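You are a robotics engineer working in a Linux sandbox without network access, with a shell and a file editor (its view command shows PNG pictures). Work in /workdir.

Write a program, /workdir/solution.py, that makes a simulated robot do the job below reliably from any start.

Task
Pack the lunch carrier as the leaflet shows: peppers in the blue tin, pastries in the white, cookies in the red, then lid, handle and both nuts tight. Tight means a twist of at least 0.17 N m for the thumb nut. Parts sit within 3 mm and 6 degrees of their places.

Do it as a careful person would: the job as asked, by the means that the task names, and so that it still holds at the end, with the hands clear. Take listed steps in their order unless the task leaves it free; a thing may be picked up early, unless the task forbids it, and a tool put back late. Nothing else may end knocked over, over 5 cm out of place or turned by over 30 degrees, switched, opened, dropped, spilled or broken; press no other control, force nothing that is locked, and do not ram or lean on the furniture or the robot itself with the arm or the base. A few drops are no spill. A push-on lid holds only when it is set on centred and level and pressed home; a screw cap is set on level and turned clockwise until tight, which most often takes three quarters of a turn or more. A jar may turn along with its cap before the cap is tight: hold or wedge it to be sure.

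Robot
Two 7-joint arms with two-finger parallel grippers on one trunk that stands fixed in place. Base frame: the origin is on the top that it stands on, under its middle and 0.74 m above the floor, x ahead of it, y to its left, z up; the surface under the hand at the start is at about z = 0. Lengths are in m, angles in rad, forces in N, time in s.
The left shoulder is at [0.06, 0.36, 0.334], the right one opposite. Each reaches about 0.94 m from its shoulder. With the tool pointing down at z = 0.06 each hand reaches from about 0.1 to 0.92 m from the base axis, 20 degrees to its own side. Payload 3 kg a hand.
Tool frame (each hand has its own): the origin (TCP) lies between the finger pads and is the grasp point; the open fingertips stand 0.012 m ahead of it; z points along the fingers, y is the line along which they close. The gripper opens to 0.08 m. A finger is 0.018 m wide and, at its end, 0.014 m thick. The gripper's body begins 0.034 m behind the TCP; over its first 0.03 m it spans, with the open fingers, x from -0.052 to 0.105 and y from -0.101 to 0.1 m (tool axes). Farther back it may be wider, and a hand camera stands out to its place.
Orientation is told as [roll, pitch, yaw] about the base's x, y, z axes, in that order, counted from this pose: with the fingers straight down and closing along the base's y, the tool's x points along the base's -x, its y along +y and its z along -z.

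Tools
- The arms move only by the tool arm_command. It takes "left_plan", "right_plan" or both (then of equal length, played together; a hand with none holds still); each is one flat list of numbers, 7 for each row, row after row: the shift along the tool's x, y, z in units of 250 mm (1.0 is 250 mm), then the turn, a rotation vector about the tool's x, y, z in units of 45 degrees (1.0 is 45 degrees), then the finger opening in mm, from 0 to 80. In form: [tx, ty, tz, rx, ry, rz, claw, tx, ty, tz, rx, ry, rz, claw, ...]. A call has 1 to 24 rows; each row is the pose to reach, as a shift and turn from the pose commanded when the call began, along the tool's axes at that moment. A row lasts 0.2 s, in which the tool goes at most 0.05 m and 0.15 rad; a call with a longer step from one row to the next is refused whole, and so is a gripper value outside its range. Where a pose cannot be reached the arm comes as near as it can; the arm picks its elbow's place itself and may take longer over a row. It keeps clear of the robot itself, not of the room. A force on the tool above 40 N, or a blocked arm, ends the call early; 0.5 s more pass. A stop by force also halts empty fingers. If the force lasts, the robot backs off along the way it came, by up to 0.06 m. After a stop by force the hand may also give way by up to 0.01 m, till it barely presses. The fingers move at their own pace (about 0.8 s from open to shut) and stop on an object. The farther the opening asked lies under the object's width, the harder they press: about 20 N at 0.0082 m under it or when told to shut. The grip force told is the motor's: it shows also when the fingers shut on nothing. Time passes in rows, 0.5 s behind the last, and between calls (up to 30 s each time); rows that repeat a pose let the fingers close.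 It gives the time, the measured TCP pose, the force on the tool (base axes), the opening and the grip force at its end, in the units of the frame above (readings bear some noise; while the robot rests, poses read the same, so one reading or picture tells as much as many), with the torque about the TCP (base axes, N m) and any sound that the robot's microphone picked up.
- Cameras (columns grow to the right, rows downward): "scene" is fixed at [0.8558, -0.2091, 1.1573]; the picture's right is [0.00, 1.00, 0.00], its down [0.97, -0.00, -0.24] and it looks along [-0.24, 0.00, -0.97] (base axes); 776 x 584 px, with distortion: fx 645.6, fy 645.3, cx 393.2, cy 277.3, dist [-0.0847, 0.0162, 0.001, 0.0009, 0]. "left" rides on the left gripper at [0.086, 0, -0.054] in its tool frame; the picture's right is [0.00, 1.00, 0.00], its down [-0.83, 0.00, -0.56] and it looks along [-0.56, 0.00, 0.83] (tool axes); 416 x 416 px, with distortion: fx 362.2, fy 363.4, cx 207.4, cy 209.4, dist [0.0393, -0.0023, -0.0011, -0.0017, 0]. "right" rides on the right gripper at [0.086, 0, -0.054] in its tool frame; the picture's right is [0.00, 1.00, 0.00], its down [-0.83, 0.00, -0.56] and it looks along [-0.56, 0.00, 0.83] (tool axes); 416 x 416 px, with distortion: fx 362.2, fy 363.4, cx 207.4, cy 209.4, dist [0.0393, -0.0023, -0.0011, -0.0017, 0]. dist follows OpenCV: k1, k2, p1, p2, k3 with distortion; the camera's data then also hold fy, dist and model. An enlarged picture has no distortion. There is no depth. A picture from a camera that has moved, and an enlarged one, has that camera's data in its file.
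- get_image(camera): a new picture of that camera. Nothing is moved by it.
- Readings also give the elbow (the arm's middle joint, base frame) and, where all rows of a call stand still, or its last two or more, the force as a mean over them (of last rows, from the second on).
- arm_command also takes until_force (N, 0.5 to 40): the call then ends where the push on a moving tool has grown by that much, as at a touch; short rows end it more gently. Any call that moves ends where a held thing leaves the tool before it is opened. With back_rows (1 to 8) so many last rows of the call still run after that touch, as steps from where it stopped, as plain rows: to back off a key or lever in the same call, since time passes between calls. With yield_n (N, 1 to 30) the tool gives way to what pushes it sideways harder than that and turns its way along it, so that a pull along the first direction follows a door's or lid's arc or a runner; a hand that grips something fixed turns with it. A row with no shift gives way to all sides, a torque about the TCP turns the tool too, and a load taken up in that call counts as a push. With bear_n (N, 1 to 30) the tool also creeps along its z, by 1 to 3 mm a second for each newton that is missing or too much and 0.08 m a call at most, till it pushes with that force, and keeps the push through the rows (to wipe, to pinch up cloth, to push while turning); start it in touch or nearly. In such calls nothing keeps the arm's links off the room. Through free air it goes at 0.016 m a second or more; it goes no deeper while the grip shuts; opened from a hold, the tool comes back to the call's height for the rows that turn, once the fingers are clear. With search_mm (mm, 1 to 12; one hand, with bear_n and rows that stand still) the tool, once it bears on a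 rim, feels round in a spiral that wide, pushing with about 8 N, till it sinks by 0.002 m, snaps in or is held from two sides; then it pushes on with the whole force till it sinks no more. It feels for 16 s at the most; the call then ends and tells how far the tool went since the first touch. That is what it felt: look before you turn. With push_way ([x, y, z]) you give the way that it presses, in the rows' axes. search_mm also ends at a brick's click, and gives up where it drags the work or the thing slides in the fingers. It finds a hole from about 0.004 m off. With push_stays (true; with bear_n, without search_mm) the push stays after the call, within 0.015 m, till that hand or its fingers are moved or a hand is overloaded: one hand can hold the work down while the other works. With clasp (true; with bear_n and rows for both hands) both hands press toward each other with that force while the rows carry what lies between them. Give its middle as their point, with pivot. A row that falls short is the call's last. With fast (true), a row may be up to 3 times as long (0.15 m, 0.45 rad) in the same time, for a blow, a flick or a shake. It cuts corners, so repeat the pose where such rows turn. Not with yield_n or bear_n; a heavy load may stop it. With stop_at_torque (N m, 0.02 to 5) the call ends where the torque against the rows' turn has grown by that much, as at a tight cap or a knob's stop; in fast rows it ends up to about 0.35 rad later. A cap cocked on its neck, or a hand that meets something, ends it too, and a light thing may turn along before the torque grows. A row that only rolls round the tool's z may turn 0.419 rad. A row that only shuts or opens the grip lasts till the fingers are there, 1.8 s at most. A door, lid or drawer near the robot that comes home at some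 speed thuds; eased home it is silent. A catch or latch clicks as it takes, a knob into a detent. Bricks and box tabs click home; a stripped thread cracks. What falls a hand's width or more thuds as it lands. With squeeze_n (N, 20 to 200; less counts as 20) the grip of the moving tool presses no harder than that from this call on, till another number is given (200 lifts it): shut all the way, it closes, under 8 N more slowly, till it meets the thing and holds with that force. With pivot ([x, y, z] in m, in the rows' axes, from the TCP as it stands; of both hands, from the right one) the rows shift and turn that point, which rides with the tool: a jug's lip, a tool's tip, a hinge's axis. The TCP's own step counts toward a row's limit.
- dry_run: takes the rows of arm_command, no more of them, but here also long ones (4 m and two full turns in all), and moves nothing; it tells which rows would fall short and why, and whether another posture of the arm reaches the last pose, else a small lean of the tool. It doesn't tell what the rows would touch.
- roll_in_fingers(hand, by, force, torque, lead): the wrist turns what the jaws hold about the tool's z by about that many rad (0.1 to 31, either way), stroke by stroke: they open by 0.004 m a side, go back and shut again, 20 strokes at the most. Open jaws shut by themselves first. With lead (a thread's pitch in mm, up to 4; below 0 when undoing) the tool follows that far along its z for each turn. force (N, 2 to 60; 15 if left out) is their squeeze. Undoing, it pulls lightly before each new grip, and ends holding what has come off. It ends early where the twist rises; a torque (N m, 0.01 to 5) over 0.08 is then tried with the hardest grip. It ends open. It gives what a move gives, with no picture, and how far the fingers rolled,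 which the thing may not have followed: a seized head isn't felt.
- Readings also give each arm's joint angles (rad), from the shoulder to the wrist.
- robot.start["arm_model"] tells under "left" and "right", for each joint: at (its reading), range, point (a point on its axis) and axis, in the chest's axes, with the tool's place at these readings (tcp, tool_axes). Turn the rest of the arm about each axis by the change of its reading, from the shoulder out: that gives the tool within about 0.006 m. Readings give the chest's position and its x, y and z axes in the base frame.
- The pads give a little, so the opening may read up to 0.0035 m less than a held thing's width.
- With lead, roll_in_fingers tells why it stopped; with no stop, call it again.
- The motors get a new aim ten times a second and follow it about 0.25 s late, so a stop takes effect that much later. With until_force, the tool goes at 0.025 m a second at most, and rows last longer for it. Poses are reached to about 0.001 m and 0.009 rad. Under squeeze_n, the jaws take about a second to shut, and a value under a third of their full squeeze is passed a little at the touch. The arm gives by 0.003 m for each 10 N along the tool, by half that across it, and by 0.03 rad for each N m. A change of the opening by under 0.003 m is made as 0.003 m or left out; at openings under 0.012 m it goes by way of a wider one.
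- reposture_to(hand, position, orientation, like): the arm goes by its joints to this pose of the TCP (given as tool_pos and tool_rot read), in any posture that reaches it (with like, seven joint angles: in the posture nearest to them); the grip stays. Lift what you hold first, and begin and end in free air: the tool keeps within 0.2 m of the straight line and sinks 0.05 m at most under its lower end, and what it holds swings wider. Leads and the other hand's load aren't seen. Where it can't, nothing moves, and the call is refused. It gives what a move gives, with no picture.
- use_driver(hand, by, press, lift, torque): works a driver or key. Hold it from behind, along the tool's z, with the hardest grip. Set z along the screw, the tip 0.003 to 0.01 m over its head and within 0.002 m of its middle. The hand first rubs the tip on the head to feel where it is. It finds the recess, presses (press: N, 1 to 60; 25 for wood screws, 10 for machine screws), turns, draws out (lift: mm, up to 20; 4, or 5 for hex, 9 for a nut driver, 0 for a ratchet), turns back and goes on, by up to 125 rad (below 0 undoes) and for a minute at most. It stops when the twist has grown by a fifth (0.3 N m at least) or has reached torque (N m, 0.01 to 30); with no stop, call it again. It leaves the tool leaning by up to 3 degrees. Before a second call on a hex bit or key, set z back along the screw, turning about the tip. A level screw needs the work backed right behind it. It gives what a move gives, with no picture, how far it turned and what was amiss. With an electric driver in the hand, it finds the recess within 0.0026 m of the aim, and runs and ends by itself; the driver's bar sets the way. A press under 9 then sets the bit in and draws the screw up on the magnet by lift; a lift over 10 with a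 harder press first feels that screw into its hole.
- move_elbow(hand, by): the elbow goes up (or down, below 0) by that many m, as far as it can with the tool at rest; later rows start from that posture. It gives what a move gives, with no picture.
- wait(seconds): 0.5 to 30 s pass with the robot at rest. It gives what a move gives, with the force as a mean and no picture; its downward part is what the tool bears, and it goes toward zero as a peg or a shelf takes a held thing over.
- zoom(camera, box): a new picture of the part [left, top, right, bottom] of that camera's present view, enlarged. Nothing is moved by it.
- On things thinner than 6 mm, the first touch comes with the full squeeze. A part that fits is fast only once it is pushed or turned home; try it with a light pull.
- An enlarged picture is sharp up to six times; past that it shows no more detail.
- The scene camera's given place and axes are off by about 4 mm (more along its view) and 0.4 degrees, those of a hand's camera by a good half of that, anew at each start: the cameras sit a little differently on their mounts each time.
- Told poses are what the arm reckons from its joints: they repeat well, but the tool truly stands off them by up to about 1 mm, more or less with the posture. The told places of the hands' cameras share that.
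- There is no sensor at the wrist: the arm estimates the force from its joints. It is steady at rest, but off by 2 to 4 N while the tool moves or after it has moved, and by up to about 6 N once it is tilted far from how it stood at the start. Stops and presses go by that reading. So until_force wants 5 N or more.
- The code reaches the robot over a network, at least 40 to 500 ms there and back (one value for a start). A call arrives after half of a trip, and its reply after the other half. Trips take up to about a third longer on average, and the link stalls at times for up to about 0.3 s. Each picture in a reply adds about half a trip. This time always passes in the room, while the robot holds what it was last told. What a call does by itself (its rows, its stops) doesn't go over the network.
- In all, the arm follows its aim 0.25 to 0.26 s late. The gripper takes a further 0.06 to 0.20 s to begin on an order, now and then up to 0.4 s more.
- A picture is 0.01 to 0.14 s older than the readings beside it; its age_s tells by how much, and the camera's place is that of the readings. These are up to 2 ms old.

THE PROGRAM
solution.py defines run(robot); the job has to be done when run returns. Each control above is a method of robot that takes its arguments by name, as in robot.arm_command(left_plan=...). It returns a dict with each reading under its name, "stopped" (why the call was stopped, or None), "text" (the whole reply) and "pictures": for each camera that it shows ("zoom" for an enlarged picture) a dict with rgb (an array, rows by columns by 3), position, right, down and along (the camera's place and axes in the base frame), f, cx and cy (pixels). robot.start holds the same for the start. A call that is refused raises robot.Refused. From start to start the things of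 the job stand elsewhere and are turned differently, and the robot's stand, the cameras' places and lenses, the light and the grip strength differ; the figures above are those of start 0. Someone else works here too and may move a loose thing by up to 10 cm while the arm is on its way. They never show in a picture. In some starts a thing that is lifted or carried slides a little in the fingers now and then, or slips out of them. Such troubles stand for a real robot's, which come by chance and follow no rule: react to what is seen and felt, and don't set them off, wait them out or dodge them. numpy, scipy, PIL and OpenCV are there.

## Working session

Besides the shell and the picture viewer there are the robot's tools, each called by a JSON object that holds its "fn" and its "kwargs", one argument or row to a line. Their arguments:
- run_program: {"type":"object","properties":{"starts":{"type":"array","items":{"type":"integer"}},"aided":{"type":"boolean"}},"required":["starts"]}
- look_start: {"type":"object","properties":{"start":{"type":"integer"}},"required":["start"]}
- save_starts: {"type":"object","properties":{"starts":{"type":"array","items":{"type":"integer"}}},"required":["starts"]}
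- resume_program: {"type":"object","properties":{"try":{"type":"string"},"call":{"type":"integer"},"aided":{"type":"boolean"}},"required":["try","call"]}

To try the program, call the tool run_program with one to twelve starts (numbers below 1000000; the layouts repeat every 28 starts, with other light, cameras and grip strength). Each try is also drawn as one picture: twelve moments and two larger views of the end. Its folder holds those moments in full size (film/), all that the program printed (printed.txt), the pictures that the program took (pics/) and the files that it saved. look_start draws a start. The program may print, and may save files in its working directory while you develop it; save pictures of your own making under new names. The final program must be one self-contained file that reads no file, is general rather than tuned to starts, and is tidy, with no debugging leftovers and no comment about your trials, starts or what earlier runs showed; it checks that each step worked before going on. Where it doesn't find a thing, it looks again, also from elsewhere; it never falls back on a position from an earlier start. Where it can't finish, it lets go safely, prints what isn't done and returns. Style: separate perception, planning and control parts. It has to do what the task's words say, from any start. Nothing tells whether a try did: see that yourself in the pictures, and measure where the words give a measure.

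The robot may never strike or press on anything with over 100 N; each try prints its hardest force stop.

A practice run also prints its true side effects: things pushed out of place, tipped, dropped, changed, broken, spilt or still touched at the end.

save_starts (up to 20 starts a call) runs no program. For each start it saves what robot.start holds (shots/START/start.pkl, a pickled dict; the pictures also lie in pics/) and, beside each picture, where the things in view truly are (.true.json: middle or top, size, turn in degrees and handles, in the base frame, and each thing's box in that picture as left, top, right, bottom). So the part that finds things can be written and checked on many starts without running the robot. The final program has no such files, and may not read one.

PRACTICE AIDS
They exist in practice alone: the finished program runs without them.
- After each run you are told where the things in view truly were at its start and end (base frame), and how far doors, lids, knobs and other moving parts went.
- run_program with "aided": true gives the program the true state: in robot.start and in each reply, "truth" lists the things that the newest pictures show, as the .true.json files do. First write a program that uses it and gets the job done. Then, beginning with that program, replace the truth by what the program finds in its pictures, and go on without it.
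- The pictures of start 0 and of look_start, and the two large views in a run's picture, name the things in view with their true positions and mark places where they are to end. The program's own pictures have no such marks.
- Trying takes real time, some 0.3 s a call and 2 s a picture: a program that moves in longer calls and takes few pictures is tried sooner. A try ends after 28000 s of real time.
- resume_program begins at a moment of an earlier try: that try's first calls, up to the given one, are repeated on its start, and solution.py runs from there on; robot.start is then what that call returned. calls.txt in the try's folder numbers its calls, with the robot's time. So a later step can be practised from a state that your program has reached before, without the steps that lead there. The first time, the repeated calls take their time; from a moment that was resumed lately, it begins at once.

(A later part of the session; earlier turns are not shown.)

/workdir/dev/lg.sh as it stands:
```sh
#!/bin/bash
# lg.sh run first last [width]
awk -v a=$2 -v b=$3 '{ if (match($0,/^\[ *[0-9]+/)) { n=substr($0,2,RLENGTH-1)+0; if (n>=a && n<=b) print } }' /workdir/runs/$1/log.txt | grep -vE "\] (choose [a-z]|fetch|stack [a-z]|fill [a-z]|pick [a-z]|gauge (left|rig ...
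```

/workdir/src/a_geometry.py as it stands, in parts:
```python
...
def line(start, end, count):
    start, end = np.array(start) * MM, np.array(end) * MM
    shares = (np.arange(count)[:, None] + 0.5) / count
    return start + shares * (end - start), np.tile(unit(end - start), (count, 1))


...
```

```bash
cd /workdir; python3 -c "
import pickle, numpy as np
np.set_printoptions(precision=4, suppress=True, linewidth=200)
s=pickle.load(open('shots/0/start.pkl','rb'))
for side in ('left','right'):
    for k,v in s['arm_model'][side].items(): print(side,k); print(np.array(v))
print(s.keys())
print(s['text'][:3000])
"; ls runs | tail -12
```

```text
left at
[ 0.0632  0.1114  0.085   1.9836 -0.0113  1.0467  0.1538]
left range
[[-2.8623  2.8623]
 [-1.7279  1.7279]
 [-2.8623  2.8623]
 [ 0.1047  3.0369]
 [-2.8623  2.8623]
 [-0.576   3.1241]
 [-3.6477  2.0769]]
left point
[[0.06   0.36   0.    ]
 [0.06   0.36   0.    ]
 [0.0951 0.3578 0.3141]
 [0.1761 0.3456 0.3049]
 [0.5457 0.2895 0.1843]
 [0.5457 0.2895 0.1843]
 [0.6327 0.2761 0.0773]]
left axis
[[ 0.      0.     -1.    ]
 [ 0.0632  0.998   0.    ]
 [-0.1109  0.007  -0.9938]
 [ 0.1471  0.9891 -0.0094]
 [-0.8558  0.1321  0.5002]
 [ 0.1528  0.9883  0.0004]
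 [-0.0005 -0.0004  1.    ]]
left slides
[False False False False False False False]
left tcp
[ 0.6327  0.2761 -0.0227]
left tool_axes
[[-1.     -0.0004 -0.0005]
 [-0.0004  1.      0.0004]
 [ 0.0005  0.0004 -1.    ]]
right at
[ 0.1349  0.0651  0.0946  2.1478 -0.0077  0.9289  0.2337]
right range
[[-2.8623  2.8623]
 [-1.7279  1.7279]
 [-2.8623  2.8623]
 [ 0.1047  3.0369]
 [-2.8623  2.8623]
 [-0.576   3.1241]
 [-3.6477  2.0769]]
right point
[[ 0.06   -0.36    0.    ]
 [ 0.06   -0.36    0.    ]
 [ 0.0803 -0.3572  0.3154]
 [ 0.1605 -0.3385  0.31  ]
 [ 0.5079 -0.2564  0.1463]
 [ 0.5079 -0.2564  0.1463]
 [ 0.5936 -0.236   0.0393]]
right axis
[[ 0.      0.      1.    ]
 [-0.1345  0.9909  0.    ]
 [ 0.0644  0.0087  0.9979]
 [-0.2272  0.9738  0.0061]
 [ 0.7793  0.1856 -0.5985]
 [-0.2317  0.9728  0.    ]
 [ 0.0003  0.0001 -1.    ]]
right slides
[False False False False False False False]
right tcp
[ 0.5936 -0.236  -0.0607]
right tool_axes
[[-1.     -0.0001 -0.0003]
 [-0.0001  1.      0.0001]
 [ 0.0003  0.0001 -1.    ]]
dict_keys(['stopped', 'text', 'time_s', 'left_tool_pos', 'left_tool_rot', 'left_ft_force', 'left_ft_torque', 'left_gripper_width', 'left_gripper_force', 'left_joint angles', 'left_elbow', 'right_tool_pos', 'right_tool_rot', 'right_ft_force', 'right_ft_torque', 'right_gripper_width', 'right_gripper_force', 'right_joint angles', 'right_elbow', 'chest position', 'chest axes', 'pictures', 'arm_model'])
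time_s: 0.0
left_tool_pos: [0.6325, 0.2761, 0.3113]
left_tool_rot: [0.0, 0.0, 0.0]
left_ft_force: [0.0, 0.0, 0.0]
left_ft_torque: [0.0, 0.0, 0.0]
left_gripper_width: 0.08
left_gripper_force: 0.0
left_joint angles: [0.063, 0.112, 0.086, 1.984, -0.012, 1.047, 0.154]
left_elbow: [0.1761, 0.3459, 0.6389]
right_tool_pos: [0.5936, -0.2359, 0.2732]
right_tool_rot: [0.0, 0.0, 0.0]
right_ft_force: [0.0, 0.0, 0.0]
right_ft_torque: [0.0, 0.0, 0.0]
right_gripper_width: 0.08
right_gripper_force: 0.1
right_joint angles: [0.134, 0.065, 0.094, 2.149, -0.007, 0.929, 0.234]
right_elbow: [0.1608, -0.3392, 0.6441]
chest position: [-0.0001, 0.0, 0.334]
chest axes: [[1.0, 0.0, 0.0], [0.0, 1.0, 0.0], [0.0, 0.0, 1.0]]
017_start10
018_start0
018_start10
018_start20
018_start26
019_start10
020_start26
021_start10
022_start0
022_start10
022_start13
022_start22
```

```bash
cd /workdir; grep -n "STALL\|MISHAP\|ROLL\|FAILED" runs/022_start*/log.txt | cut -c1-700; grep -c dry runs/022_start*/log.txt; grep dry runs/022_start*/log.txt | sed 's/.*dry//' | sed 's/[0-9.]\+/N/g' | sort | uniq -c | sort -rn | head -20
```

```text
runs/022_start0/log.txt:175:[ 122  286.3] STALL left want [641.26 -62.11  31.24] h87 gap 6.028405767666934 0.603355530017998 [ 1.13  1.3  -0.79  1.01  0.44  1.29  2.07] [ 0.69 -1.54 -0.88  2.8  -0.64  1.4  -0.62] every row is in reach
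runs/022_start0/log.txt:178:[ 124  288.5] MISHAP in pick the hand is held down
runs/022_start0/log.txt:602:[ 417  768.8] STALL left want [ 402.27 -201.58  170.11] h-165 gap 4.291843380418357 0.13481533370848395 [ 1.27  0.52 -0.27  1.77  0.16  0.87 -1.95] [-0.22 -0.98 -0.2   2.83  0.29  1.21 -1.48] every row is in reach
runs/022_start0/log.txt:605:[ 420  771.2] STALL left want [ 402.26 -201.4   216.27] h-165 gap 4.906112731181589 0.2291831180523291 [ 1.26  0.47 -0.27  1.75  0.13  0.94 -1.93] [-0.22 -0.98 -0.2   2.83  0.29  1.21 -1.48] every row is in reach
runs/022_start0/log.txt:636:[ 444  807.5] STALL left want [ 539.9  -163.08  168.9 ] h-164 gap 5.129253441396971 0.12750566625280274 [ 0.93  0.66 -0.12  1.54  0.07  0.93 -2.07] [-0.2  -0.99 -0.21  2.84  0.28  1.2  -1.46] every row is in reach
runs/022_start0/log.txt:639:[ 447  810.0] STALL left want [ 540.4  -163.26  216.59] h-164 gap 4.251127488345392 0.020053522829578865 [ 0.92  0.61 -0.11  1.52  0.05  1.   -2.06] [-0.2  -0.99 -0.21  2.84  0.28  1.2  -1.46] every row is in reach
runs/022_start0/log.txt:894:[ 682 1208.6] ROLL 22] | left_gripper_width: 0.0357 | left_gripper_force: 0.1 | left_joint angles: [0.721, 0.677, 0.136, 1.517, -0.103, 0.955, -1.606] | left_elbow: [0.2489, 0.1792, 0.5291] | right_tool_pos: [0.6029, -0.4102, 0.3632] | right_tool_rot: [-0.002, -0.452, 2.093] | right_ft_force: [0.2, 0.8, -0.3] | right_mean force: [0.09, 0.78, -0.42] | right_ft_torque: [-0.06, -0.05, 0.12] | right_gripper_width: 0.038 | right_gripper_force: 0.1 | right_joint angles: [0.161, 0.166, -0.401, 1.77, 0.384, 1.55, -2.414] | right_elbow: [0.1911, -0.372, 0.6333] | chest position: [-0.0001, 0.0, 0.334] | chest axes: [[1.0, 0.0, 0.0], [0.0, 1.0, 0.0], [0.0, 0.0, 1.0]] | stops
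runs/022_start10/log.txt:743:[ 561 1149.2] ROLL gripper_force: 0.1 | left_joint angles: [2.683, -0.7, -1.908, 2.142, -0.852, 0.935, 0.246] | left_elbow: [0.2958, 0.3901, 0.5579] | right_tool_pos: [0.3384, -0.3076, 0.3638] | right_tool_rot: [0.007, -0.447, 1.044] | right_ft_force: [0.7, 1.8, 0.4] | right_mean force: [0.69, 1.86, 0.34] | right_ft_torque: [-0.26, 0.21, 0.11] | right_gripper_width: 0.0302 | right_gripper_force: 0.1 | right_joint angles: [2.358, 1.265, -2.634, 2.84, 0.927, 1.59, -1.689] | right_elbow: [-0.11, -0.1339, 0.4981] | chest position: [0.0001, 0.0, 0.334] | chest axes: [[1.0, 0.0, 0.0], [0.0, 1.0, 0.0], [0.0, 0.0, 1.0]] | fingers rolled: 0.384 | strokes: 2 | stopped: the
runs/022_start13/log.txt:267:[ 184  352.5] STALL right want [ 272.87 -326.35  247.62] h-57 gap 103.12597962956845 86.90536348240018 [ 0.61 -1.6  -0.92  3.03 -0.92  1.74  0.  ] [ 0.66 -0.47  0.06  2.6   0.3   0.6  -0.54] right hand would fall short: row 1, 2, 3, 4, 5, 6, 7, 8, 9, 10, 11, 12 (row 1: the arm would meet the robot's body; short by 0.009 m and 0.122 rad; no clear posture reaches the last pose from here; it does with the tool turned by [-0.14, 0.227, 0.017] rad about the base axes)
runs/022_start13/log.txt:270:[ 186  353.7] STALL right want [ 272.87 -326.35  247.62] h-57 gap 103.13976460142989 86.90508798035162 [ 0.61 -1.6  -0.92  3.03 -0.92  1.74  0.  ] [ 0.66 -0.47  0.06  2.6   0.3   0.6  -0.54] right hand would fall short: row 1, 2, 3, 4, 5, 6, 7, 8, 9, 10, 11, 12 (row 1: the arm would meet the robot's body; short by 0.009 m and 0.122 rad; no clear posture reaches the last pose from here; it does with the tool turned by [-0.14, 0.227, 0.017] rad about the base axes)
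runs/022_start13/log.txt:273:[ 188  354.9] STALL right want [ 272.87 -326.35  247.62] h-57 gap 103.13976460142989 86.90508798035162 [ 0.61 -1.6  -0.92  3.03 -0.92  1.74  0.  ] [ 0.66 -0.47  0.06  2.6   0.3   0.6  -0.54] right hand would fall short: row 1, 2, 3, 4, 5, 6, 7, 8, 9, 10, 11, 12 (row 1: the arm would meet the robot's body; short by 0.009 m and 0.122 rad; no clear posture reaches the last pose from here; it does with the tool turned by [-0.14, 0.227, 0.017] rad about the base axes)
runs/022_start13/log.txt:276:[ 190  356.1] STALL right want [ 272.87 -326.35  247.62] h-57 gap 103.13976460142989 86.90508798035162 [ 0.61 -1.6  -0.92  3.03 -0.92  1.74  0.  ] [ 0.66 -0.47  0.06  2.6   0.3   0.6  -0.54] right hand would fall short: row 1, 2, 3, 4, 5, 6, 7, 8, 9, 10, 11, 12 (row 1: the arm would meet the robot's body; short by 0.009 m and 0.122 rad; no clear posture reaches the last pose from here; it does with the tool turned by [-0.14, 0.227, 0.017] rad about the base axes)
runs/022_start13/log.txt:279:[ 192  357.3] STALL right want [ 272.87 -326.35  247.62] h-57 gap 103.13976460142989 86.90508798035162 [ 0.61 -1.6  -0.92  3.03 -0.92  1.74  0.  ] [ 0.66 -0.47  0.06  2.6   0.3   0.6  -0.54] right hand would fall short: row 1, 2, 3, 4, 5, 6, 7, 8, 9, 10, 11, 12 (row 1: the arm would meet the robot's body; short by 0.009 m and 0.122 rad; no clear posture reaches the last pose from here; it does with the tool turned by [-0.14, 0.227, 0.017] rad about the base axes)
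runs/022_start13/log.txt:282:[ 194  358.4] STALL right want [ 272.87 -326.35  247.62] h-57 gap 103.13976460142989 86.90508798035162 [ 0.61 -1.6  -0.92  3.03 -0.92  1.74  0.  ] [ 0.66 -0.47  0.06  2.6   0.3   0.6  -0.54] right hand would fall short: row 1, 2, 3, 4, 5, 6, 7, 8, 9, 10, 11, 12 (row 1: the arm would meet the robot's body; short by 0.009 m and 0.122 rad; no clear posture reaches the last pose from here; it does with the tool turned by [-0.14, 0.227, 0.017] rad about the base axes)
runs/022_start13/log.txt:283:[ 194  358.4] MISHAP in inspect a hand did not get to its goal
runs/022_start13/log.txt:317:[ 207  385.8] STALL right want [ 272.9  -326.41  247.61] h-57 gap 103.66816959539395 86.0211101891325 [ 0.6  -1.58 -0.91  3.03 -0.92  1.73  0.01] [0.37 0.54 0.15 1.24 0.22 1.9  0.54] right hand would fall short: row 1, 2, 3, 4, 5, 6, 7, 8, 9, 10, 11, 12 (row 1: the arm would meet the robot's body; short by 0.009 m and 0.122 rad; no clear posture reaches the last pose from here; it does with the tool turned by [-0.14, 0.227, 0.017] rad about the base axes)
runs/022_start13/log.txt:320:[ 209  387.0] STALL right want [ 272.9  -326.41  247.61] h-57 gap 103.66816959539395 86.07840562345285 [ 0.6  -1.58 -0.91  3.03 -0.92  1.73  0.01] [0.37 0.54 0.15 1.24 0.22 1.9  0.54] right hand would fall short: row 1, 2, 3, 4, 5, 6, 7, 8, 9, 10, 11, 12 (row 1: the arm would meet the robot's body; short by 0.009 m and 0.122 rad; no clear posture reaches the last pose from here; it does with the tool turned by [-0.14, 0.227, 0.017] rad about the base axes)
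runs/022_start13/log.txt:323:[ 211  388.2] STALL right want [ 272.9  -326.41  247.61] h-57 gap 103.66816959539395 86.07840562345285 [ 0.6  -1.58 -0.91  3.03 -0.92  1.73  0.01] [0.37 0.54 0.15 1.24 0.22 1.9  0.54] right hand would fall short: row 1, 2, 3, 4, 5, 6, 7, 8, 9, 10, 11, 12 (row 1: the arm would meet the robot's body; short by 0.009 m and 0.122 rad; no clear posture reaches the last pose from here; it does with the tool turned by [-0.14, 0.227, 0.017] rad about the base axes)
runs/022_start13/log.txt:326:[ 213  389.3] STALL right want [ 272.9  -326.41  247.61] h-57 gap 103.66816959539395 86.07840562345285 [ 0.6  -1.58 -0.91  3.03 -0.92  1.73  0.01] [0.37 0.54 0.15 1.24 0.22 1.9  0.54] right hand would fall short: row 1, 2, 3, 4, 5, 6, 7, 8, 9, 10, 11, 12 (row 1: the arm would meet the robot's body; short by 0.009 m and 0.122 rad; no clear posture reaches the last pose from here; it does with the tool turned by [-0.14, 0.227, 0.017] rad about the base axes)
runs/022_start13/log.txt:329:[ 215  390.5] STALL right want [ 272.9  -326.41  247.61] h-57 gap 103.66816959539395 86.07840562345285 [ 0.6  -1.58 -0.91  3.03 -0.92  1.73  0.01] [0.37 0.54 0.15 1.24 0.22 1.9  0.54] right hand would fall short: row 1, 2, 3, 4, 5, 6, 7, 8, 9, 10, 11, 12 (row 1: the arm would meet the robot's body; short by 0.009 m and 0.122 rad; no clear posture reaches the last pose from here; it does with the tool turned by [-0.14, 0.227, 0.017] rad about the base axes)
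runs/022_start13/log.txt:332:[ 217  391.6] STALL right want [ 272.9  -326.41  247.61] h-57 gap 103.66816959539395 86.07840562345285 [ 0.6  -1.58 -0.91  3.03 -0.92  1.73  0.01] [0.37 0.54 0.15 1.24 0.22 1.9  0.54] right hand would fall short: row 1, 2, 3, 4, 5, 6, 7, 8, 9, 10, 11, 12 (row 1: the arm would meet the robot's body; short by 0.009 m and 0.122 rad; no clear posture reaches the last pose from here; it does with the tool turned by [-0.14, 0.227, 0.017] rad about the base axes)
runs/022_start13/log.txt:333:[ 217  391.6] MISHAP in inspect a hand did not get to its goal
runs/022_start13/log.txt:367:[ 230  420.7] STALL right want [ 272.78 -326.26  247.63] h-57 gap 103.97688820700938 86.70238543580983 [ 0.59 -1.59 -0.92  3.03 -0.92  1.73 -0.01] [0.4  0.53 0.11 1.23 0.24 1.9  0.53] right hand would fall short: row 1, 2, 3, 4, 5, 6, 7, 8, 9, 10, 11, 12 (row 1: the arm would meet the robot's body; short by 0.009 m and 0.122 rad; no clear posture reaches the last pose from here; it does with the tool turned by [-0.14, 0.227, 0.017] rad about the base axes)
runs/022_start13/log.txt:370:[ 232  421.9] STALL right want [ 272.78 -326.26  247.63] h-57 gap 103.97688820700938 86.70238543580983 [ 0.6  -1.59 -0.92  3.03 -0.92  1.73 -0.01] [0.4  0.53 0.11 1.23 0.24 1.9  0.53] right hand would fall short: row 1, 2, 3, 4, 5, 6, 7, 8, 9, 10, 11, 12 (row 1: the arm would meet the robot's body; short by 0.009 m and 0.122 rad; no clear posture reaches the last pose from here; it does with the tool turned by [-0.14, 0.227, 0.017] rad about the base axes)
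runs/022_start13/log.txt:373:[ 234  423.3] STALL right want [ 272.78 -326.26  247.63] h-57 gap 103.97688820700938 86.70238543580983 [ 0.6  -1.59 -0.92  3.03 -0.92  1.73 -0.01] [0.4  0.53 0.11 1.23 0.24 1.9  0.53] right hand would fall short: row 1, 2, 3, 4, 5, 6, 7, 8, 9, 10, 11, 12 (row 1: the arm would meet the robot's body; short by 0.009 m and 0.122 rad; no clear posture reaches the last pose from here; it does with the tool turned by [-0.14, 0.227, 0.017] rad about the base axes)
runs/022_start13/log.txt:376:[ 236  424.4] STALL right want [ 272.78 -326.26  247.63] h-57 gap 103.97688820700938 86.70238543580983 [ 0.6  -1.59 -0.92  3.03 -0.92  1.73 -0.01] [0.4  0.53 0.11 1.23 0.24 1.9  0.53] right hand would fall short: row 1, 2, 3, 4, 5, 6, 7, 8, 9, 10, 11, 12 (row 1: the arm would meet the robot's body; short by 0.009 m and 0.122 rad; no clear posture reaches the last pose from here; it does with the tool turned by [-0.14, 0.227, 0.017] rad about the base axes)
runs/022_start13/log.txt:379:[ 238  425.6] STALL right want [ 272.78 -326.26  247.63] h-57 gap 103.97688820700938 86.70238543580983 [ 0.6  -1.59 -0.92  3.03 -0.92  1.73 -0.01] [0.4  0.53 0.11 1.23 0.24 1.9  0.53] right hand would fall short: row 1, 2, 3, 4, 5, 6, 7, 8, 9, 10, 11, 12 (row 1: the arm would meet the robot's body; short by 0.009 m and 0.122 rad; no clear posture reaches the last pose from here; it does with the tool turned by [-0.14, 0.227, 0.017] rad about the base axes)
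runs/022_start13/log.txt:382:[ 240  426.7] STALL right want [ 272.78 -326.26  247.63] h-57 gap 103.97688820700938 86.70238543580983 [ 0.6  -1.59 -0.92  3.03 -0.92  1.73 -0.01] [0.4  0.53 0.11 1.23 0.24 1.9  0.53] right hand would fall short: row 1, 2, 3, 4, 5, 6, 7, 8, 9, 10, 11, 12 (row 1: the arm would meet the robot's body; short by 0.009 m and 0.122 rad; no clear posture reaches the last pose from here; it does with the tool turned by [-0.14, 0.227, 0.017] rad about the base axes)
runs/022_start13/log.txt:383:[ 240  426.7] MISHAP in inspect a hand did not get to its goal
runs/022_start13/log.txt:417:[ 253  455.4] STALL right want [ 272.84 -326.23  247.62] h-57 gap 103.45285571840753 86.13276415107755 [ 0.6  -1.59 -0.92  3.03 -0.92  1.74  0.01] [0.46 0.53 0.03 1.24 0.27 1.9  0.51] right hand would fall short: row 1, 2, 3, 4, 5, 6, 7, 8, 9, 10, 11, 12 (row 1: the arm would meet the robot's body; short by 0.009 m and 0.122 rad; no clear posture reaches the last pose from here; it does with the tool turned by [-0.14, 0.227, 0.017] rad about the base axes)
runs/022_start13/log.txt:420:[ 255  456.6] STALL right want [ 272.84 -326.23  247.62] h-57 gap 103.55209502837819 86.25167858269499 [ 0.6  -1.59 -0.92  3.03 -0.92  1.74  0.01] [0.46 0.53 0.03 1.24 0.27 1.9  0.51] right hand would fall short: row 1, 2, 3, 4, 5, 6, 7, 8, 9, 10, 11, 12 (row 1: the arm would meet the robot's body; short by 0.009 m and 0.122 rad; no clear posture reaches the last pose from here; it does with the tool turned by [-0.14, 0.227, 0.017] rad about the base axes)
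runs/022_start13/log.txt:423:[ 257  457.7] STALL right want [ 272.84 -326.23  247.62] h-57 gap 103.55209502837819 86.25167858269499 [ 0.6  -1.59 -0.92  3.03 -0.92  1.74  0.01] [0.46 0.53 0.03 1.24 0.27 1.9  0.51] right hand would fall short: row 1, 2, 3, 4, 5, 6, 7, 8, 9, 10, 11, 12 (row 1: the arm would meet the robot's body; short by 0.009 m and 0.122 rad; no clear posture reaches the last pose from here; it does with the tool turned by [-0.14, 0.227, 0.017] rad about the base axes)
runs/022_start13/log.txt:426:[ 259  458.9] STALL right want [ 272.84 -326.23  247.62] h-57 gap 103.55209502837819 86.25167858269499 [ 0.6  -1.59 -0.92  3.03 -0.92  1.74  0.01] [0.46 0.53 0.03 1.24 0.27 1.9  0.51] right hand would fall short: row 1, 2, 3, 4, 5, 6, 7, 8, 9, 10, 11, 12 (row 1: the arm would meet the robot's body; short by 0.009 m and 0.122 rad; no clear posture reaches the last pose from here; it does with the tool turned by [-0.14, 0.227, 0.017] rad about the base axes)
runs/022_start13/log.txt:429:[ 261  460.0] STALL right want [ 272.84 -326.23  247.62] h-57 gap 103.55209502837819 86.25167858269499 [ 0.6  -1.59 -0.92  3.03 -0.92  1.74  0.01] [0.46 0.53 0.03 1.24 0.27 1.9  0.51] right hand would fall short: row 1, 2, 3, 4, 5, 6, 7, 8, 9, 10, 11, 12 (row 1: the arm would meet the robot's body; short by 0.009 m and 0.122 rad; no clear posture reaches the last pose from here; it does with the tool turned by [-0.14, 0.227, 0.017] rad about the base axes)
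runs/022_start13/log.txt:432:[ 263  461.1] STALL right want [ 272.84 -326.23  247.62] h-57 gap 103.55209502837819 86.25167858269499 [ 0.6  -1.59 -0.92  3.03 -0.92  1.74  0.01] [0.46 0.53 0.03 1.24 0.27 1.9  0.51] right hand would fall short: row 1, 2, 3, 4, 5, 6, 7, 8, 9, 10, 11, 12 (row 1: the arm would meet the robot's body; short by 0.009 m and 0.122 rad; no clear posture reaches the last pose from here; it does with the tool turned by [-0.14, 0.227, 0.017] rad about the base axes)
runs/022_start13/log.txt:433:[ 263  461.1] MISHAP in inspect a hand did not get to its goal
runs/022_start13/log.txt:434:[ 263  461.1] FAILED red tin
runs/022_start22/log.txt:287:[ 239  377.1] MISHAP in rearrange there is no room for the hand at the red tin
runs/022_start22/log.txt:328:[ 296  407.8] MISHAP in rearrange there is no room for the hand at the red tin
runs/022_start22/log.txt:369:[ 353  450.0] MISHAP in rearrange there is no room for the hand at the red tin
runs/022_start22/log.txt:410:[ 410  491.9] MISHAP in rearrange there is no room for the hand at the red tin
runs/022_start22/log.txt:411:[ 410  491.9] FAILED red tin
runs/022_start0/log.txt:0
runs/022_start10/log.txt:7
runs/022_start13/log.txt:24
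runs/022_start22/log.txt:24
     24  ['right_plan'] right hand would fall short: row N, N, N, N, N, N, N, N, N, N, N, N (row N: the arm would meet the robot's body; short by N m and N rad; no clear pos
      8  ['right_plan'] right hand would fall short: row N (row N: joint N, N at its end (N is at the shoulder); short by N m and N rad; another posture of the arm reaches the 
      6  ['right_plan'] right hand would fall short: row N, N (row N: the arm would meet the robot's body; short by N m and N rad; no clear posture reaches the last pose from
      3  ['right_plan'] right hand would fall short: row N, N, N (row N: the arm would meet the robot's body; short by N m and N rad; another posture of the arm reaches the l
      2  ['right_plan'] right hand would fall short: row N, N (row N: the arm would meet the robot's body; short by N m and N rad; another posture of the arm reaches the last
      2  ['right_plan'] right hand would fall short: row N, N (row N: the arm would meet the robot's body; short by N m and N rad; another posture of the arm reaches the las
      2  ['right_plan'] right hand would fall short: row N, N (row N: joint N at its end (N is at the shoulder); short by N m and N rad; another posture of the arm reaches th
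      2  ['left_plan'] left hand would fall short: row N, N, N, N, N (row N: joint N at its end (N is at the shoulder); short by N m and N rad; another posture of the arm re
      2  ['left_plan'] left hand would fall short: row N, N, N (row N: joint N at its end (N is at the shoulder); short by N m and N rad; another posture of the arm reaches th
      1  ['right_plan'] right hand would fall short: row N, N, N (row N: the arm would meet the robot's body; short by N m and N rad; no clear posture reaches the last pose f
      1  ['left_plan'] left hand would fall short: row N, N, N, N (row N: joint N, N at its end (N is at the shoulder); short by N m and N rad; another posture of the arm re
      1  ['left_plan'] left hand would fall short: row N, N, N (row N: joint N at its end (N is at the shoulder); short by N m and N rad; another posture of the arm reaches 
      1  ['left_plan'] left hand would fall short: row N, N (row N: joint N at its end (N is at the shoulder); short by N m and N rad; another posture of the arm reaches th
```

```bash
cd /workdir; dev/lg.sh 022_start0 110 135 260; echo; grep -A22 EXPERIMENT runs/022_start10/log.txt | sed "s/left_plan/L/; s/right_plan/R/; s/'//g; s/  */ /g" | cut -c1-160 | tail -24
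```

```text
[ 110 256.1] arm {L: 1} l [641.3 -57.7 72. ] h-92.9 F[0.7 0.8 1.8] Tz0.29 w51.7/0.1 
[ 110 256.1] inspect pepper
[ 111 260.2] arm {L: 17} l [478.5 500.2 353.6] h0.2 F[0.8 0.7 1.3] Tz0.18 w51.7/0.1 
[ 112 263.4] arm {R: 12} r [ 631.5 -103.1 195.5] h77.6 F[1.4 0.1 0.6] Tz0.0 w20.8/0.1 
[ 114 267.3] arm {R: 15} r [594.9 -35.2 194.6] h-22.4 F[1. 1.2 0. ] Tz0.04 w20.8/0.0 
[ 115 267.3] inspect -> pepper p=[644.13 -36. 24.53] yaw=-94.0 tilt=83.9 q=0.77 cpu 0.8
[ 115 267.3] choose -> none cpu 1.6
[ 115 267.3] rearrange pepper
[ 116 279.0] arm {R: 13} r [ 340.6 -409.9 363.4] h60.3 F[ 1.5 2.7 -0.1] Tz-0.07 w20.8/0.0 
[ 118 279.0] choose -> left pick [642.25 -62.55 30.4 ] h86 lean 24 release [644.04 -30.72 35.09] h60 lean 60 gripcost 0.75 cpu 6.2
[ 119 283.5] arm {L: 17} l [642. -62.1 74.5] h86.1 F[ 0.8 -0.5 1. ] Tz0.17 w51.7/0.1 
[ 120 283.5] fit019 pick | pepper p=[642.75 -35.41 25.93] yaw=-93.2 tilt=85.1 q=0.81 d=[-1.08 0.53 0.97] r=[ 1.21 -0.07 0.85] slips [[0.0, -0.0, -0.4]] 
[ 121 286.3] arm {L: 3, U: 6.0} l [643. -64.7 36.4] h87.0 F[1.2 0.8 1.6] Tz-0.02 w51.7/0.1 the left forearm leant on something, up to 21 N
[ 122 286.3] STALL left want [641.26 -62.11 31.24] h87 gap 6.028405767666934 0.603355530017998 [ 1.13 1.3 -0.79 1.01 0.44 1.29 2.07] [ 0.69 -1.54 -0.88 2.8 -0.64 1.4 -0.62] every row is in reach
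[ 123 287.5] arm {L: 1, sq: 20} l [642.6 -64.5 36.3] h86.8 F[1.1 0.8 1.9] Tz0.03 w37.7/5.8 the left forearm leant on something, up to 22 N
[ 124 288.5] arm {L: 2} l [641.1 -62.5 36.5] h86.7 F[0.9 0.7 1.4] Tz0.03 w37.7/6.3 stopped in row 2 (left hand): the arm was blocked; 
[ 124 288.5] MISHAP in pick the hand is held down
[ 124 288.5] recover pepper
[ 125 288.5] fit020 holds | pepper p=[642.38 -31.73 25.8 ] yaw=-92.3 tilt=84.0 q=0.73 d=[ 0.13 1.72 -0. ] r=[-1.47 -0.06 1.1 ] slips [[-0.2, -0.4, 0.0]] paint 0.74 cpu 0.2
[ 126 290.4] arm {L: 4} l [641.3 -62.1 207.5] h86.8 F[-0.7 -0.4 -1.9] Tz0.14 w37.7/6.1 stops so far: 1
[ 126 290.4] set_down left 
[ 127 291.9] arm {L: 4} l [641.2 -66.5 61.2] h85.5 F[-1.6 0.8 1.1] Tz0.16 w37.7/5.6 stops so far: 1
[ 128 293.5] arm {L: 2, U: 6.0} l [641.3 -66.4 36.9] h85.5 F[ 0.6 -0.5 3.9] Tz0.42 w37.7/5.6 stops so far: 1
[ 129 294.5] arm {L: 1} l [640.2 -66.3 37. ] h85.7 F[ 2.5 -0.4 3.1] Tz0.37 w51.7/0.0 stops so far: 1
[ 130 295.4] arm {L: 1} l [640.7 -66.2 76.4] h85.7 F[ 0. -1.9 0.7] Tz0.23 w51.7/0.1 stops so far: 1
[ 131 296.8] arm {L: 4} l [640.3 -66.2 219.5] h85.7 F[ 1. -0.2 -0.8] Tz0.14 w51.7/0.1 stops so far: 1
[ 131 296.8] survey
[ 132 300.3] arm {L: 13, R: 13} l [398.4 149.3 461.3] h0.0 F[-0.9 -0.1 -1.9] Tz0.04 w51.7/0.1 r [ 307.8 -419.8 485. ] h0.3 F[ 1.3 2.3 -0.7] Tz0.07 w20.8/0.0 stops so far: 1
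[ 135 302.7] arm {L: 6, R: 6} l [561.3 249.3 357.7] h-0.2 F[ 1.2 -1.2 -0.7] Tz0.33 w51.7/0.0 r [ 522. -279.6 426.4] h0.2 F[-0.9 2.1 -1.9] Tz0.12 w20.8/0.0 stops so far: 1

[ 539 1110.0] EXPERIMENT
[ 539 1110.0] choose nut 
[ 541 1110.0] choose -> left pick [475.51 -6. 167.76] h-91 lean 0 release [475.51 -6. 167.3 ] h-90 lean 0 gripcost 0.0 cpu 0.4
[ 542 1113.2] arm {L: 8} l [475.7 -6.6 207.4] h-89.7 F[ 0.1 -0.2 -1.9] Tz-0.05 w37.9/0.2 
[ 544 1113.2] fit088 reach_nut | nut p=[477. -4.77 152.01] yaw=88.9 tilt=0.0 q=0.77 d=[ 1.49 1.23 -0.25] r=[-0. 0. -0.] slips [[-0.3, -0.3, -2.0], [-0.1, -0.0, 
[ 545 1117.0] arm {L: 3, until_force: 6.0} l [477.2 -4.7 167.1] h-89.8 F[ 1. 1.4 -0.3] Tz-0.04 w37.9/0.0 
[ 546 1119.9] arm {L: 6, squeeze_n: 200} l [477.4 -4.4 167.1] h-34.9 F[ 0.6 0.3 -1.5] Tz0.04 w24.2/22.9 
[ 547 1120.8] arm {L: 1} l [477.3 -4.2 167.1] h-43.7 F[-0.4 2.1 -1.1] Tz0.03 w24.1/22.9 
[ 548 1121.8] arm {L: 1} l [477.9 -4.6 166.9] h-52.9 F[ 1.4 0. -1. ] Tz-0.13 w23.2/22.9 
[ 549 1122.7] arm {L: 1} l [477.8 -4.5 166.9] h-61.2 F[-0.1 -0.2 -1.1] Tz0.46 w22.9/23.2 
[ 550 1123.7] arm {L: 1} l [477.8 -4.4 166.9] h-70.5 F[ 0.8 0.7 -1.3] Tz0.21 w23.9/22.6 
[ 551 1124.6] arm {L: 1} l [477.8 -4.4 167. ] h-79.6 F[-0.6 0.3 -2.2] Tz0.16 w24.2/22.7 
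[ 552 1125.6] arm {L: 1} l [477.9 -4.3 167. ] h-88.8 F[ 0.8 1. -1.3] Tz-0.01 w24.1/22.9 
[ 553 1126.5] arm {L: 1} l [477.9 -4.2 167. ] h-98.0 F[-0.4 0.6 -1.3] Tz-0.07 w23.2/23.8 
[ 554 1127.5] arm {L: 1} l [477.9 -4.1 167.1] h-106.4 F[ 2.4 2.7 -1.7] Tz0.27 w22.9/23.1 
[ 555 1128.4] arm {L: 1} l [477.8 -4.8 167.2] h-115.4 F[ 2.4 1. -1.1] Tz0.22 w23.8/23.9 
[ 556 1129.4] arm {L: 1} l [477.5 -5.2 167.2] h-124.5 F[ 0. -0.4 -1. ] Tz0.07 w24.2/22.8 
[ 557 1130.3] arm {L: 1} l [477.6 -5.1 167.2] h-133.7 F[-1.3 0. -1.4] Tz-0.03 w24.1/22.5 
[ 558 1131.2] arm {L: 1} l [477.7 -5. 167.2] h-142.8 F[ 0.5 0.3 -1.9] Tz0.03 w23.3/22.7 
[ 559 1132.4] arm {L: 1} l [477.7 -5.1 167.2] h-142.8 F[ 0.3 0.8 -1.3] Tz0.08 w30.2/0.1 
[ 560 1135.5] arm {L: 8, squeeze_n: 200} l [477.7 -4.8 167. ] h-35.0 F[ 1. 2.3 -1.5] Tz-0.05 w24.2/23.0 
[ 561 1149.2] rol {hand: left, by: 1.2, force: 60, torque: 0.2, lead: 1.0} l [477.6 -4.6 167.1] h-59.1 F[ 0.3 1.2 -1.7] Tz-0.1 w37.7/0.1 the twist at the wrist 
[ 561 1149.2] ROLL gripper_force: 0.1 | left_joint angles: [2.683, -0.7, -1.908, 2.142, -0.852, 0.935, 0.246] | left_elbow: [0.2958, 0.3901, 0.5579] | right_too
```

```bash
cd /workdir; grep -h "confirm ->" runs/022_start*/log.txt | cut -c1-200; tail -5 runs/022_start10/calls.txt | cut -c1-400
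```

```text
[  52  140.5] confirm -> rel [0.31 0.94 4.3 ] want (0, 0, 4.3) error 1.0 mm 0.0 deg cpu 2.7
[  70  172.2] confirm -> rel [23.06 22.13  6.  ] want (22.7, 22.7, 6.0) error 0.7 mm 0.0 deg cpu 1.8
[  88  204.8] confirm -> rel [-22.64 -22.86   6.  ] want (-22.7, -22.7, 6.0) error 0.2 mm 0.0 deg cpu 1.4
[ 175  389.0] confirm -> rel [-22.81  22.2    6.  ] want (-22.7, 22.7, 6.0) error 0.5 mm 0.0 deg cpu 1.7
[ 209  452.0] confirm -> rel [ 23.32 -21.69   6.  ] want (22.7, -22.7, 6.0) error 1.2 mm 0.0 deg cpu 1.4
[ 230  487.6] confirm -> rel [ 0.55 -0.61 54.2 ] want (0, 0, 54.2) error 0.8 mm 0.2 deg cpu 3.0
[ 249  518.1] confirm -> rel [27.94 -0.29  6.  ] want (27.7, 0, 6.0) error 0.4 mm 0.0 deg cpu 1.5
[ 266  544.2] confirm -> rel [-26.72   0.32   6.  ] want (-27.7, 0, 6.0) error 1.0 mm 0.0 deg cpu 1.7
[ 287  577.2] confirm -> rel [ 0.12  0.51 92.2 ] want (0, 0, 92.2) error 0.5 mm 0.1 deg cpu 3.1
[ 305  605.7] confirm -> rel [21.75 22.02  6.  ] want (22.7, 22.7, 6.0) error 1.2 mm 0.0 deg cpu 1.8
[ 322  630.1] confirm -> rel [-22.09 -22.81   6.  ] want (-22.7, -22.7, 6.0) error 0.6 mm 0.0 deg cpu 1.4
[ 339  653.5] confirm -> rel [-22.51  22.98   6.  ] want (-22.7, 22.7, 6.0) error 0.3 mm 0.0 deg cpu 1.9
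[ 357  681.8] confirm -> rel [ 22.05 -21.23   6.  ] want (22.7, -22.7, 6.0) error 1.6 mm 0.0 deg cpu 1.9
[ 378  711.2] confirm -> rel [ 0.79 -0.35 29.8 ] want (0, 0, 29.799999999999997) error 0.9 mm 0.0 deg cpu 2.0
[ 399  741.0] confirm -> rel [  0.47   0.52 148.  ] want (0, 0, 148.0) error 0.7 mm 0.1 deg cpu 3.9
[ 423  774.0] confirm -> rel [-69.96  -0.48 158.  ] want (-70.0, 0, 158.0) error 0.5 mm 0.0 deg cpu 2.0
[ 450  813.0] confirm -> rel [ 69.91  -0.16 158.  ] want (70.0, 0, 158.0) error 0.2 mm 0.0 deg cpu 2.1
[  42  106.9] confirm -> rel [ 0.02 -0.47  4.3 ] want (0, 0, 4.3) error 0.5 mm 0.1 deg cpu 2.5
[  60  141.2] confirm -> rel [22.28 23.09  6.  ] want (22.7, 22.7, 6.0) error 0.6 mm 0.0 deg cpu 1.8
[  78  175.2] confirm -> rel [-23.57 -22.26   6.  ] want (-22.7, -22.7, 6.0) error 1.0 mm 0.0 deg cpu 1.8
[  97  215.0] confirm -> rel [-22.91  21.81   6.  ] want (-22.7, 22.7, 6.0) error 0.9 mm 0.0 deg cpu 1.5
[ 114  246.3] confirm -> rel [ 22.97 -22.96   6.  ] want (22.7, -22.7, 6.0) error 0.4 mm 0.0 deg cpu 1.5
[ 135  283.7] confirm -> rel [ 0.63 -0.69 54.2 ] want (0, 0, 54.2) error 0.9 mm 0.1 deg cpu 3.0
[ 154  315.5] confirm -> rel [27.76  0.09  6.  ] want (27.7, 0, 6.0) error 0.1 mm 0.0 deg cpu 1.2
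[ 172  350.1] confirm -> rel [-27.38  -1.28   6.  ] want (-27.7, 0, 6.0) error 1.3 mm 0.0 deg cpu 1.6
[ 192  384.3] confirm -> rel [-0.41 -0.21 92.2 ] want (0, 0, 92.2) error 0.5 mm 0.1 deg cpu 3.5
[ 210  414.8] confirm -> rel [22.14 22.78  6.  ] want (22.7, 22.7, 6.0) error 0.6 mm 0.0 deg cpu 1.8
[ 228  445.3] confirm -> rel [-21.74 -21.87   6.  ] want (-22.7, -22.7, 6.0) error 1.3 mm 0.0 deg cpu 1.7
[ 246  477.2] confirm -> rel [-21.97  22.62   6.  ] want (-22.7, 22.7, 6.0) error 0.7 mm 0.0 deg cpu 1.6
[ 263  506.6] confirm -> rel [ 22.85 -22.31   6.  ] want (22.7, -22.7, 6.0) error 0.4 mm 0.0 deg cpu 2.1
[ 284  541.6] confirm -> rel [-0.38  0.1  29.8 ] want (0, 0, 29.799999999999997) error 0.4 mm 0.0 deg cpu 2.1
[ 305  573.9] confirm -> rel [ -0.49   0.08 148.  ] want (0, 0, 148.0) error 0.5 mm 0.2 deg cpu 4.2
[ 376  766.0] confirm -> rel [-71.34   0.1  158.  ] want (-70.0, 0, 158.0) error 1.3 mm 0.0 deg cpu 2.0
[ 404  812.1] confirm -> rel [ 70.56  -0.02 158.  ] want (70.0, 0, 158.0) error 0.6 mm 0.0 deg cpu 2.5
[  43  102.4] confirm -> rel [-0.1 -0.1  4.3] want (0, 0, 4.3) error 0.1 mm 0.1 deg cpu 2.9
[  61  137.7] confirm -> rel [22.27 22.84  6.  ] want (22.7, 22.7, 6.0) error 0.5 mm 0.0 deg cpu 1.4
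[  79  170.7] confirm -> rel [-23.76 -22.31   6.  ] want (-22.7, -22.7, 6.0) error 1.1 mm 0.0 deg cpu 1.9
[ 104  212.1] confirm -> rel [-22.68  22.58   6.  ] want (-22.7, 22.7, 6.0) error 0.1 mm 0.0 deg cpu 1.6
[ 122  247.1] confirm -> rel [ 22.11 -24.38   6.  ] want (22.7, -22.7, 6.0) error 1.8 mm 0.0 deg cpu 1.6
[ 143  284.2] confirm -> rel [-0.76  0.02 54.2 ] want (0, 0, 54.2) error 0.8 mm 0.1 deg cpu 2.9
[ 162  315.5] confirm -> rel [27.66 -0.54  6.  ] want (27.7, 0, 6.0) error 0.5 mm 0.0 deg cpu 1.6
[ 179  342.5] confirm -> rel [-27.48  -0.04   6.  ] want (-27.7, 0, 6.0) error 0.2 mm 0.0 deg cpu 1.6
[  43  104.9] confirm -> rel [-0.34  0.31  4.3 ] want (0, 0, 4.3) error 0.5 mm 0.0 deg cpu 2.5
[  61  139.5] confirm -> rel [22.49 21.35  6.  ] want (22.7, 22.7, 6.0) error 1.4 mm 0.0 deg cpu 1.7
[  79  175.4] confirm -> rel [-22.58 -22.29   6.  ] want (-22.7, -22.7, 6.0) error 0.4 mm 0.0 deg cpu 1.7
[  96  208.2] confirm -> rel [-21.82  22.08   6.  ] want (-22.7, 22.7, 6.0) error 1.1 mm 0.0 deg cpu 1.6
[ 114  243.7] confirm -> rel [ 23.09 -23.83   6.  ] want (22.7, -22.7, 6.0) error 1.2 mm 0.0 deg cpu 1.7
[ 147  301.0] confirm -> rel [ 0.04  1.   54.2 ] want (0, 0, 54.2) error 1.0 mm 0.2 deg cpu 2.8
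[ 165  333.3] confirm -> rel [27.48  0.83  6.  ] want (27.7, 0, 6.0) error 0.9 mm 0.0 deg cpu 1.7
[ 190  372.4] confirm -> rel [-25.97   0.86   6.  ] want (-27.7, 0, 6.0) error 1.9 mm 0.0 deg cpu 1.6
559 1132.4 s arm_command
560 1135.5 s arm_command
561 1149.2 s roll_in_fingers
562 1150.4 s arm_command
563 1154.8 s arm_command
```

```bash
cd /workdir; cat > dev/fk.py <<'EOF'
import pickle, numpy as np, re, sys
from scipy.spatial.transform import Rotation
np.set_printoptions(precision=3, suppress=True, linewidth=200)
S=pickle.load(open('/workdir/shots/0/start.pkl','rb'))
def fk(side,q):
    m={k:np.array(v,float) for k,v in S['arm_model'][side].items()}
    R,p=np.eye(3),np.array(S['chest position'],float); pts=[]; axes=[]
    for i in range(7):
        pts.append(R@m['point'][i]+p); axes.append(R@m['axis'][i])
        r=Rotation.from_rotvec(m['axis'][i]*(q[i]-m['at'][i])).as_matrix()
        p=p+R@(m['point'][i]-r@m['point'][i]); R=R@r
    return np.array(pts),np.array(axes),R@m['tcp']+p,R@m['tool_axes'].T
def swivel(side,q):
    pts=fk(side,q)[0]; s,e,w=pts[0],pts[3],pts[4]
    a=(w-s)/np.linalg.norm(w-s); up=np.array([0,0,1.])-a[2]*a; up/=np.linalg.norm(up)
    v=e-s
    return np.degrees(np.arctan2(v@np.cross(a,up), v@up))
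def joints(run):
    out=[]
    for l in open(f'/workdir/runs/{run}/joints.txt'):
        n=[float(x) for x in re.findall(r'-?\d+\.?\d*(?:e-?\d+)?',l)]
        out.append(n)
    return np.array(out)
EOF
python3 - <<'EOF'
import sys; sys.path.insert(0,'dev')
from fk import *
q=[1.13,1.3,-0.79,1.01,0.44,1.29,2.07]
pts,ax,p,R=fk('left',q); print(pts,p,R,swivel('left',q))
import matplotlib; matplotlib.use('Agg')
import matplotlib.pyplot as plt
f,a=plt.subplots(4,1,figsize=(14,11))
for k,run in enumerate(['022_start0','022_start10','022_start13','022_start22']):
    J=joints(run)
    a[k].plot(J[:,0],[swivel('left',j[1:8]) for j in J],'b'); a[k].plot(J[:,0],[swivel('right',j[8:15]) for j in J],'r')
    a[k].plot(J[:,0],np.degrees(J[:,3]),'b:'); a[k].plot(J[:,0],np.degrees(J[:,10]),'r:'); a[k].grid(); a[k].set_title(run)
plt.tight_layout(); plt.savefig('v/swivel.png',dpi=70)
EOF
grep -m1 -A25 "survey ->" runs/022_start0/log.txt | cut -c1-100; grep -c "leant" runs/0*/log.txt
```

```text
[[ 0.06   0.36   0.334]
 [ 0.06   0.36   0.334]
 [ 0.19   0.085  0.419]
 [ 0.249  0.096  0.363]
 [ 0.565 -0.106  0.245]
 [ 0.565 -0.106  0.245]
 [ 0.644 -0.104  0.131]] [ 0.648 -0.063  0.04 ] [[-0.046 -0.998  0.035]
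 [-0.909  0.056  0.413]
 [-0.414 -0.013 -0.91 ]] 43.67495988703957
[  32   77.4] survey -> 
food mat p=[518.87 101.34   0.  ] yaw=0.9 tilt=0.0 q=0.77
leaflet p=[325.02  95.89   0.  ] yaw=-3.8 tilt=0.0 q=0.71
tin mat p=[ 517.28 -477.38   -0.  ] yaw=0.1 tilt=0.0 q=0.59
pastry p=[565.24  56.71   8.  ] yaw=0.0 tilt=0.0 q=0.94
lid p=[ 398.32 -549.78    8.  ] yaw=-0.0 tilt=0.0 q=0.90
pastry p=[396.6  249.44   8.  ] yaw=-0.0 tilt=0.0 q=0.90
cookie p=[493.86 151.95   8.  ] yaw=-0.0 tilt=0.0 q=0.88
cookie p=[480.42 -43.48   8.  ] yaw=0.0 tilt=0.0 q=0.88
cookie p=[479.09  59.52   8.  ] yaw=-0.0 tilt=0.0 q=0.88
cookie p=[476.45 257.83   8.  ] yaw=0.0 tilt=0.0 q=0.88
nut p=[581.22 137.45   8.  ] yaw=-0.0 tilt=0.0 q=0.83
pepper p=[544.31 275.77  17.69] yaw=90.4 tilt=86.1 q=0.81
pepper p=[563.88 -58.74   8.  ] yaw=0.0 tilt=0.0 q=0.76
red tin p=[ 377.07 -408.7     8.  ] yaw=169.6 tilt=0.0 q=0.75
handle p=[408.7   60.58   8.  ] yaw=90.9 tilt=0.0 q=0.74
nut p=[601.94 275.44  18.41] yaw=-8.6 tilt=103.0 q=0.74
pepper p=[640.85 -76.39  15.79] yaw=-95.0 tilt=81.5 q=0.72
pepper p=[561.55 189.7    8.  ] yaw=-0.0 tilt=0.0 q=0.71
white tin p=[ 617.41 -620.48    8.  ] yaw=69.6 tilt=0.0 q=0.70
blue tin p=[ 604.26 -413.21    7.99] yaw=4.5 tilt=0.0 q=0.69
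frame p=[ 470.68 -182.25   -0.  ] yaw=15.6 tilt=0.0 q=0.65 cpu 78.7
[  32   77.4] ===== 1 blue tin (0, 0, 4.3)
[  32   77.4] stack blue tin
[  32   77.4] fetch blue tin
[  32   77.4] choose blue tin   
runs/014_start10/log.txt:0
runs/014_start20/log.txt:0
runs/014_start25/log.txt:0
runs/014_start26/log.txt:0
runs/015_start10/log.txt:0
runs/015_start20/log.txt:0
runs/016_start10/log.txt:0
runs/017_start10/log.txt:0
runs/018_start0/log.txt:5
runs/018_start10/log.txt:2
runs/018_start20/log.txt:0
runs/018_start26/log.txt:2
runs/020_start26/log.txt:0
runs/022_start0/log.txt:6
runs/022_start10/log.txt:2
runs/022_start13/log.txt:0
runs/022_start22/log.txt:0Traceback (most recent call last):
  File "<stdin>", line 5, in <module>
ModuleNotFoundError: No module named 'matplotlib'
```

```bash
cd /workdir; grep -h "leant" runs/0*/log.txt | sed "s/left_plan/L/; s/right_plan/R/; s/'//g; s/  */ /g" | cut -c1-260; grep -l leant runs/0*/log.txt; python3 - <<'EOF'
import sys; sys.path.insert(0,'dev')
from fk import *
import cv2
im=np.full((1000,1400,3),255,np.uint8)
for k,run in enumerate(['022_start0','022_start10','022_start13','022_start22']):
    J=joints(run); y0=125+250*k
    for g in (-90,-45,0,45,90): cv2.line(im,(0,y0-g),(1400,y0-g),(200,200,200),1)
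    for x in range(0,700,100): cv2.line(im,(2*x,y0-110),(2*x,y0+110),(200,200,200),1)
    for side,sl,c in (('left',slice(1,8),(255,0,0)),('right',slice(8,15),(0,0,255))):
        cv2.polylines(im,[np.array([(2*j[0],y0-swivel(side,j[sl])) for j in J],np.int32)],False,c,2)
        cv2.polylines(im,[np.array([(2*j[0],y0-np.degrees(j[sl][2])*0.6) for j in J],np.int32)],False,c,1)
    cv2.putText(im,run,(5,y0-100),0,0.6,(0,0,0))
cv2.imwrite('v/swivel.png',im)
EOF
```

```text
[ 138 280.0] arm {L: 4} l [ 599.2 -312.7 89.9] h-89.8 F[-1.3 -1.6 1. ] Tz0.53 w37.8/6.2 row 4 (left hand): the arm was blocked (hand on something outside); the commanded pose is now the measured one the left wrist leant on something, up to 45 N stops so far: 1
[ 169 350.8] arm {L: 4} l [ 598.5 -311.9 68.6] h-89.4 F[ 0.2 -0.8 1.5] Tz0.17 w37.8/6.2 row 4 (left hand): the arm was blocked (hand on something outside); the commanded pose is now the measured one the left wrist leant on something, up to 14 N stops so far: 2
[ 200 422.8] arm {L: 4} l [ 597.6 -316.6 80.6] h-89.0 F[-1.3 1.8 -0.3] Tz0.43 w37.7/5.5 row 4 (left hand): the arm was blocked (hand on something outside); the commanded pose is now the measured one the left wrist leant on something, up to 17 N stops so far: 3
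[ 231 493.0] arm {L: 3} l [ 598.9 -311.6 68.5] h-89.8 F[0.3 1. 0.3] Tz0.14 w37.8/6.6 row 3 (left hand): the arm was blocked (hand on something outside); the commanded pose is now the measured one the left wrist leant on something, up to 26 N stops so far: 4 st
[ 232 494.6] arm {L: 4} l [ 598.6 -311.8 208.7] h-89.7 F[0.1 0. 0.1] Tz0.24 w37.8/6.2 the left wrist leant on something, up to 6 N stops so far: 4
[ 178 342.5] arm {L: 9} l [336.8 148.3 363.6] h-59.9 F[ 0. 0.9 -0.7] Tz-0.03 w52.6/0.1 the left upper arm leant on something, up to 8 N
[ 243 446.8] arm {L: 15} l [337.6 146.6 363.2] h-60.3 F[ 0.2 1.5 -2.1] Tz-0.13 w43.0/0.1 the left upper arm leant on something, up to 5 N
[ 430 753.6] arm {R: 22} r [525.2 283.5 62.4] h90.2 F[-0.3 0.9 0. ] Tz-0.22 w38.8/0.1 the right forearm leant on something, up to 22 N
[ 432 756.9] arm {R: 3, until_force: 6.0} r [530.4 284.2 39.9] h90.2 F[-0.4 -1.5 -0.2] Tz-0.26 w38.8/0.1 (right hand): the arm was blocked (upper arm on something outside); the commanded pose is now the measured one the right forearm leant on something, up to 
[ 121 286.3] arm {L: 3, until_force: 6.0} l [643. -64.7 36.4] h87.0 F[1.2 0.8 1.6] Tz-0.02 w51.7/0.1 the left forearm leant on something, up to 21 N
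[ 123 287.5] arm {L: 1, squeeze_n: 20} l [642.6 -64.5 36.3] h86.8 F[1.1 0.8 1.9] Tz0.03 w37.7/5.8 the left forearm leant on something, up to 22 N
[ 124 288.5] arm {L: 2} l [641.1 -62.5 36.5] h86.7 F[0.9 0.7 1.4] Tz0.03 w37.7/6.3 stopped in row 2 (left hand): the arm was blocked; the commanded pose is now the measured one the left forearm leant on something, up to 21 N stops so far: 1 stopped in row 2 (l
[ 151 353.6] arm {L: 3, until_force: 6.0} l [640.5 -66.3 36.3] h87.0 F[ 0.6 -1.1 3.1] Tz0.24 w51.7/0.0 the left upper arm leant on something, up to 9 N stops so far: 1
[ 152 354.6] arm {L: 1, squeeze_n: 20} l [640.7 -67.7 37.1] h87.0 F[ 1.9 -1.9 3.2] Tz0.2 w37.5/5.3 the left upper arm leant on something, up to 17 N stops so far: 1
[ 153 355.6] arm {L: 2} l [640.5 -65.9 59.2] h87.0 F[-0.7 -1.3 0. ] Tz-0.01 w37.5/5.9 the left upper arm leant on something, up to 15 N stops so far: 1
[ 328 684.3] arm {L: 3} l [417.8 374.8 66.3] h-54.8 F[ 0.2 -0.2 -1.9] Tz-0.05 w37.4/0.0 the left upper arm leant on something, up to 10 N
[ 360 742.7] arm {R: 3, until_force: 6.0} r [517. 296.5 23.3] h-29.9 F[1.2 0.1 1.7] Tz-0.18 w38.9/0.1 the right upper arm leant on something, up to 16 N
runs/018_start0/log.txt
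runs/018_start10/log.txt
runs/018_start26/log.txt
runs/022_start0/log.txt
runs/022_start10/log.txt
```

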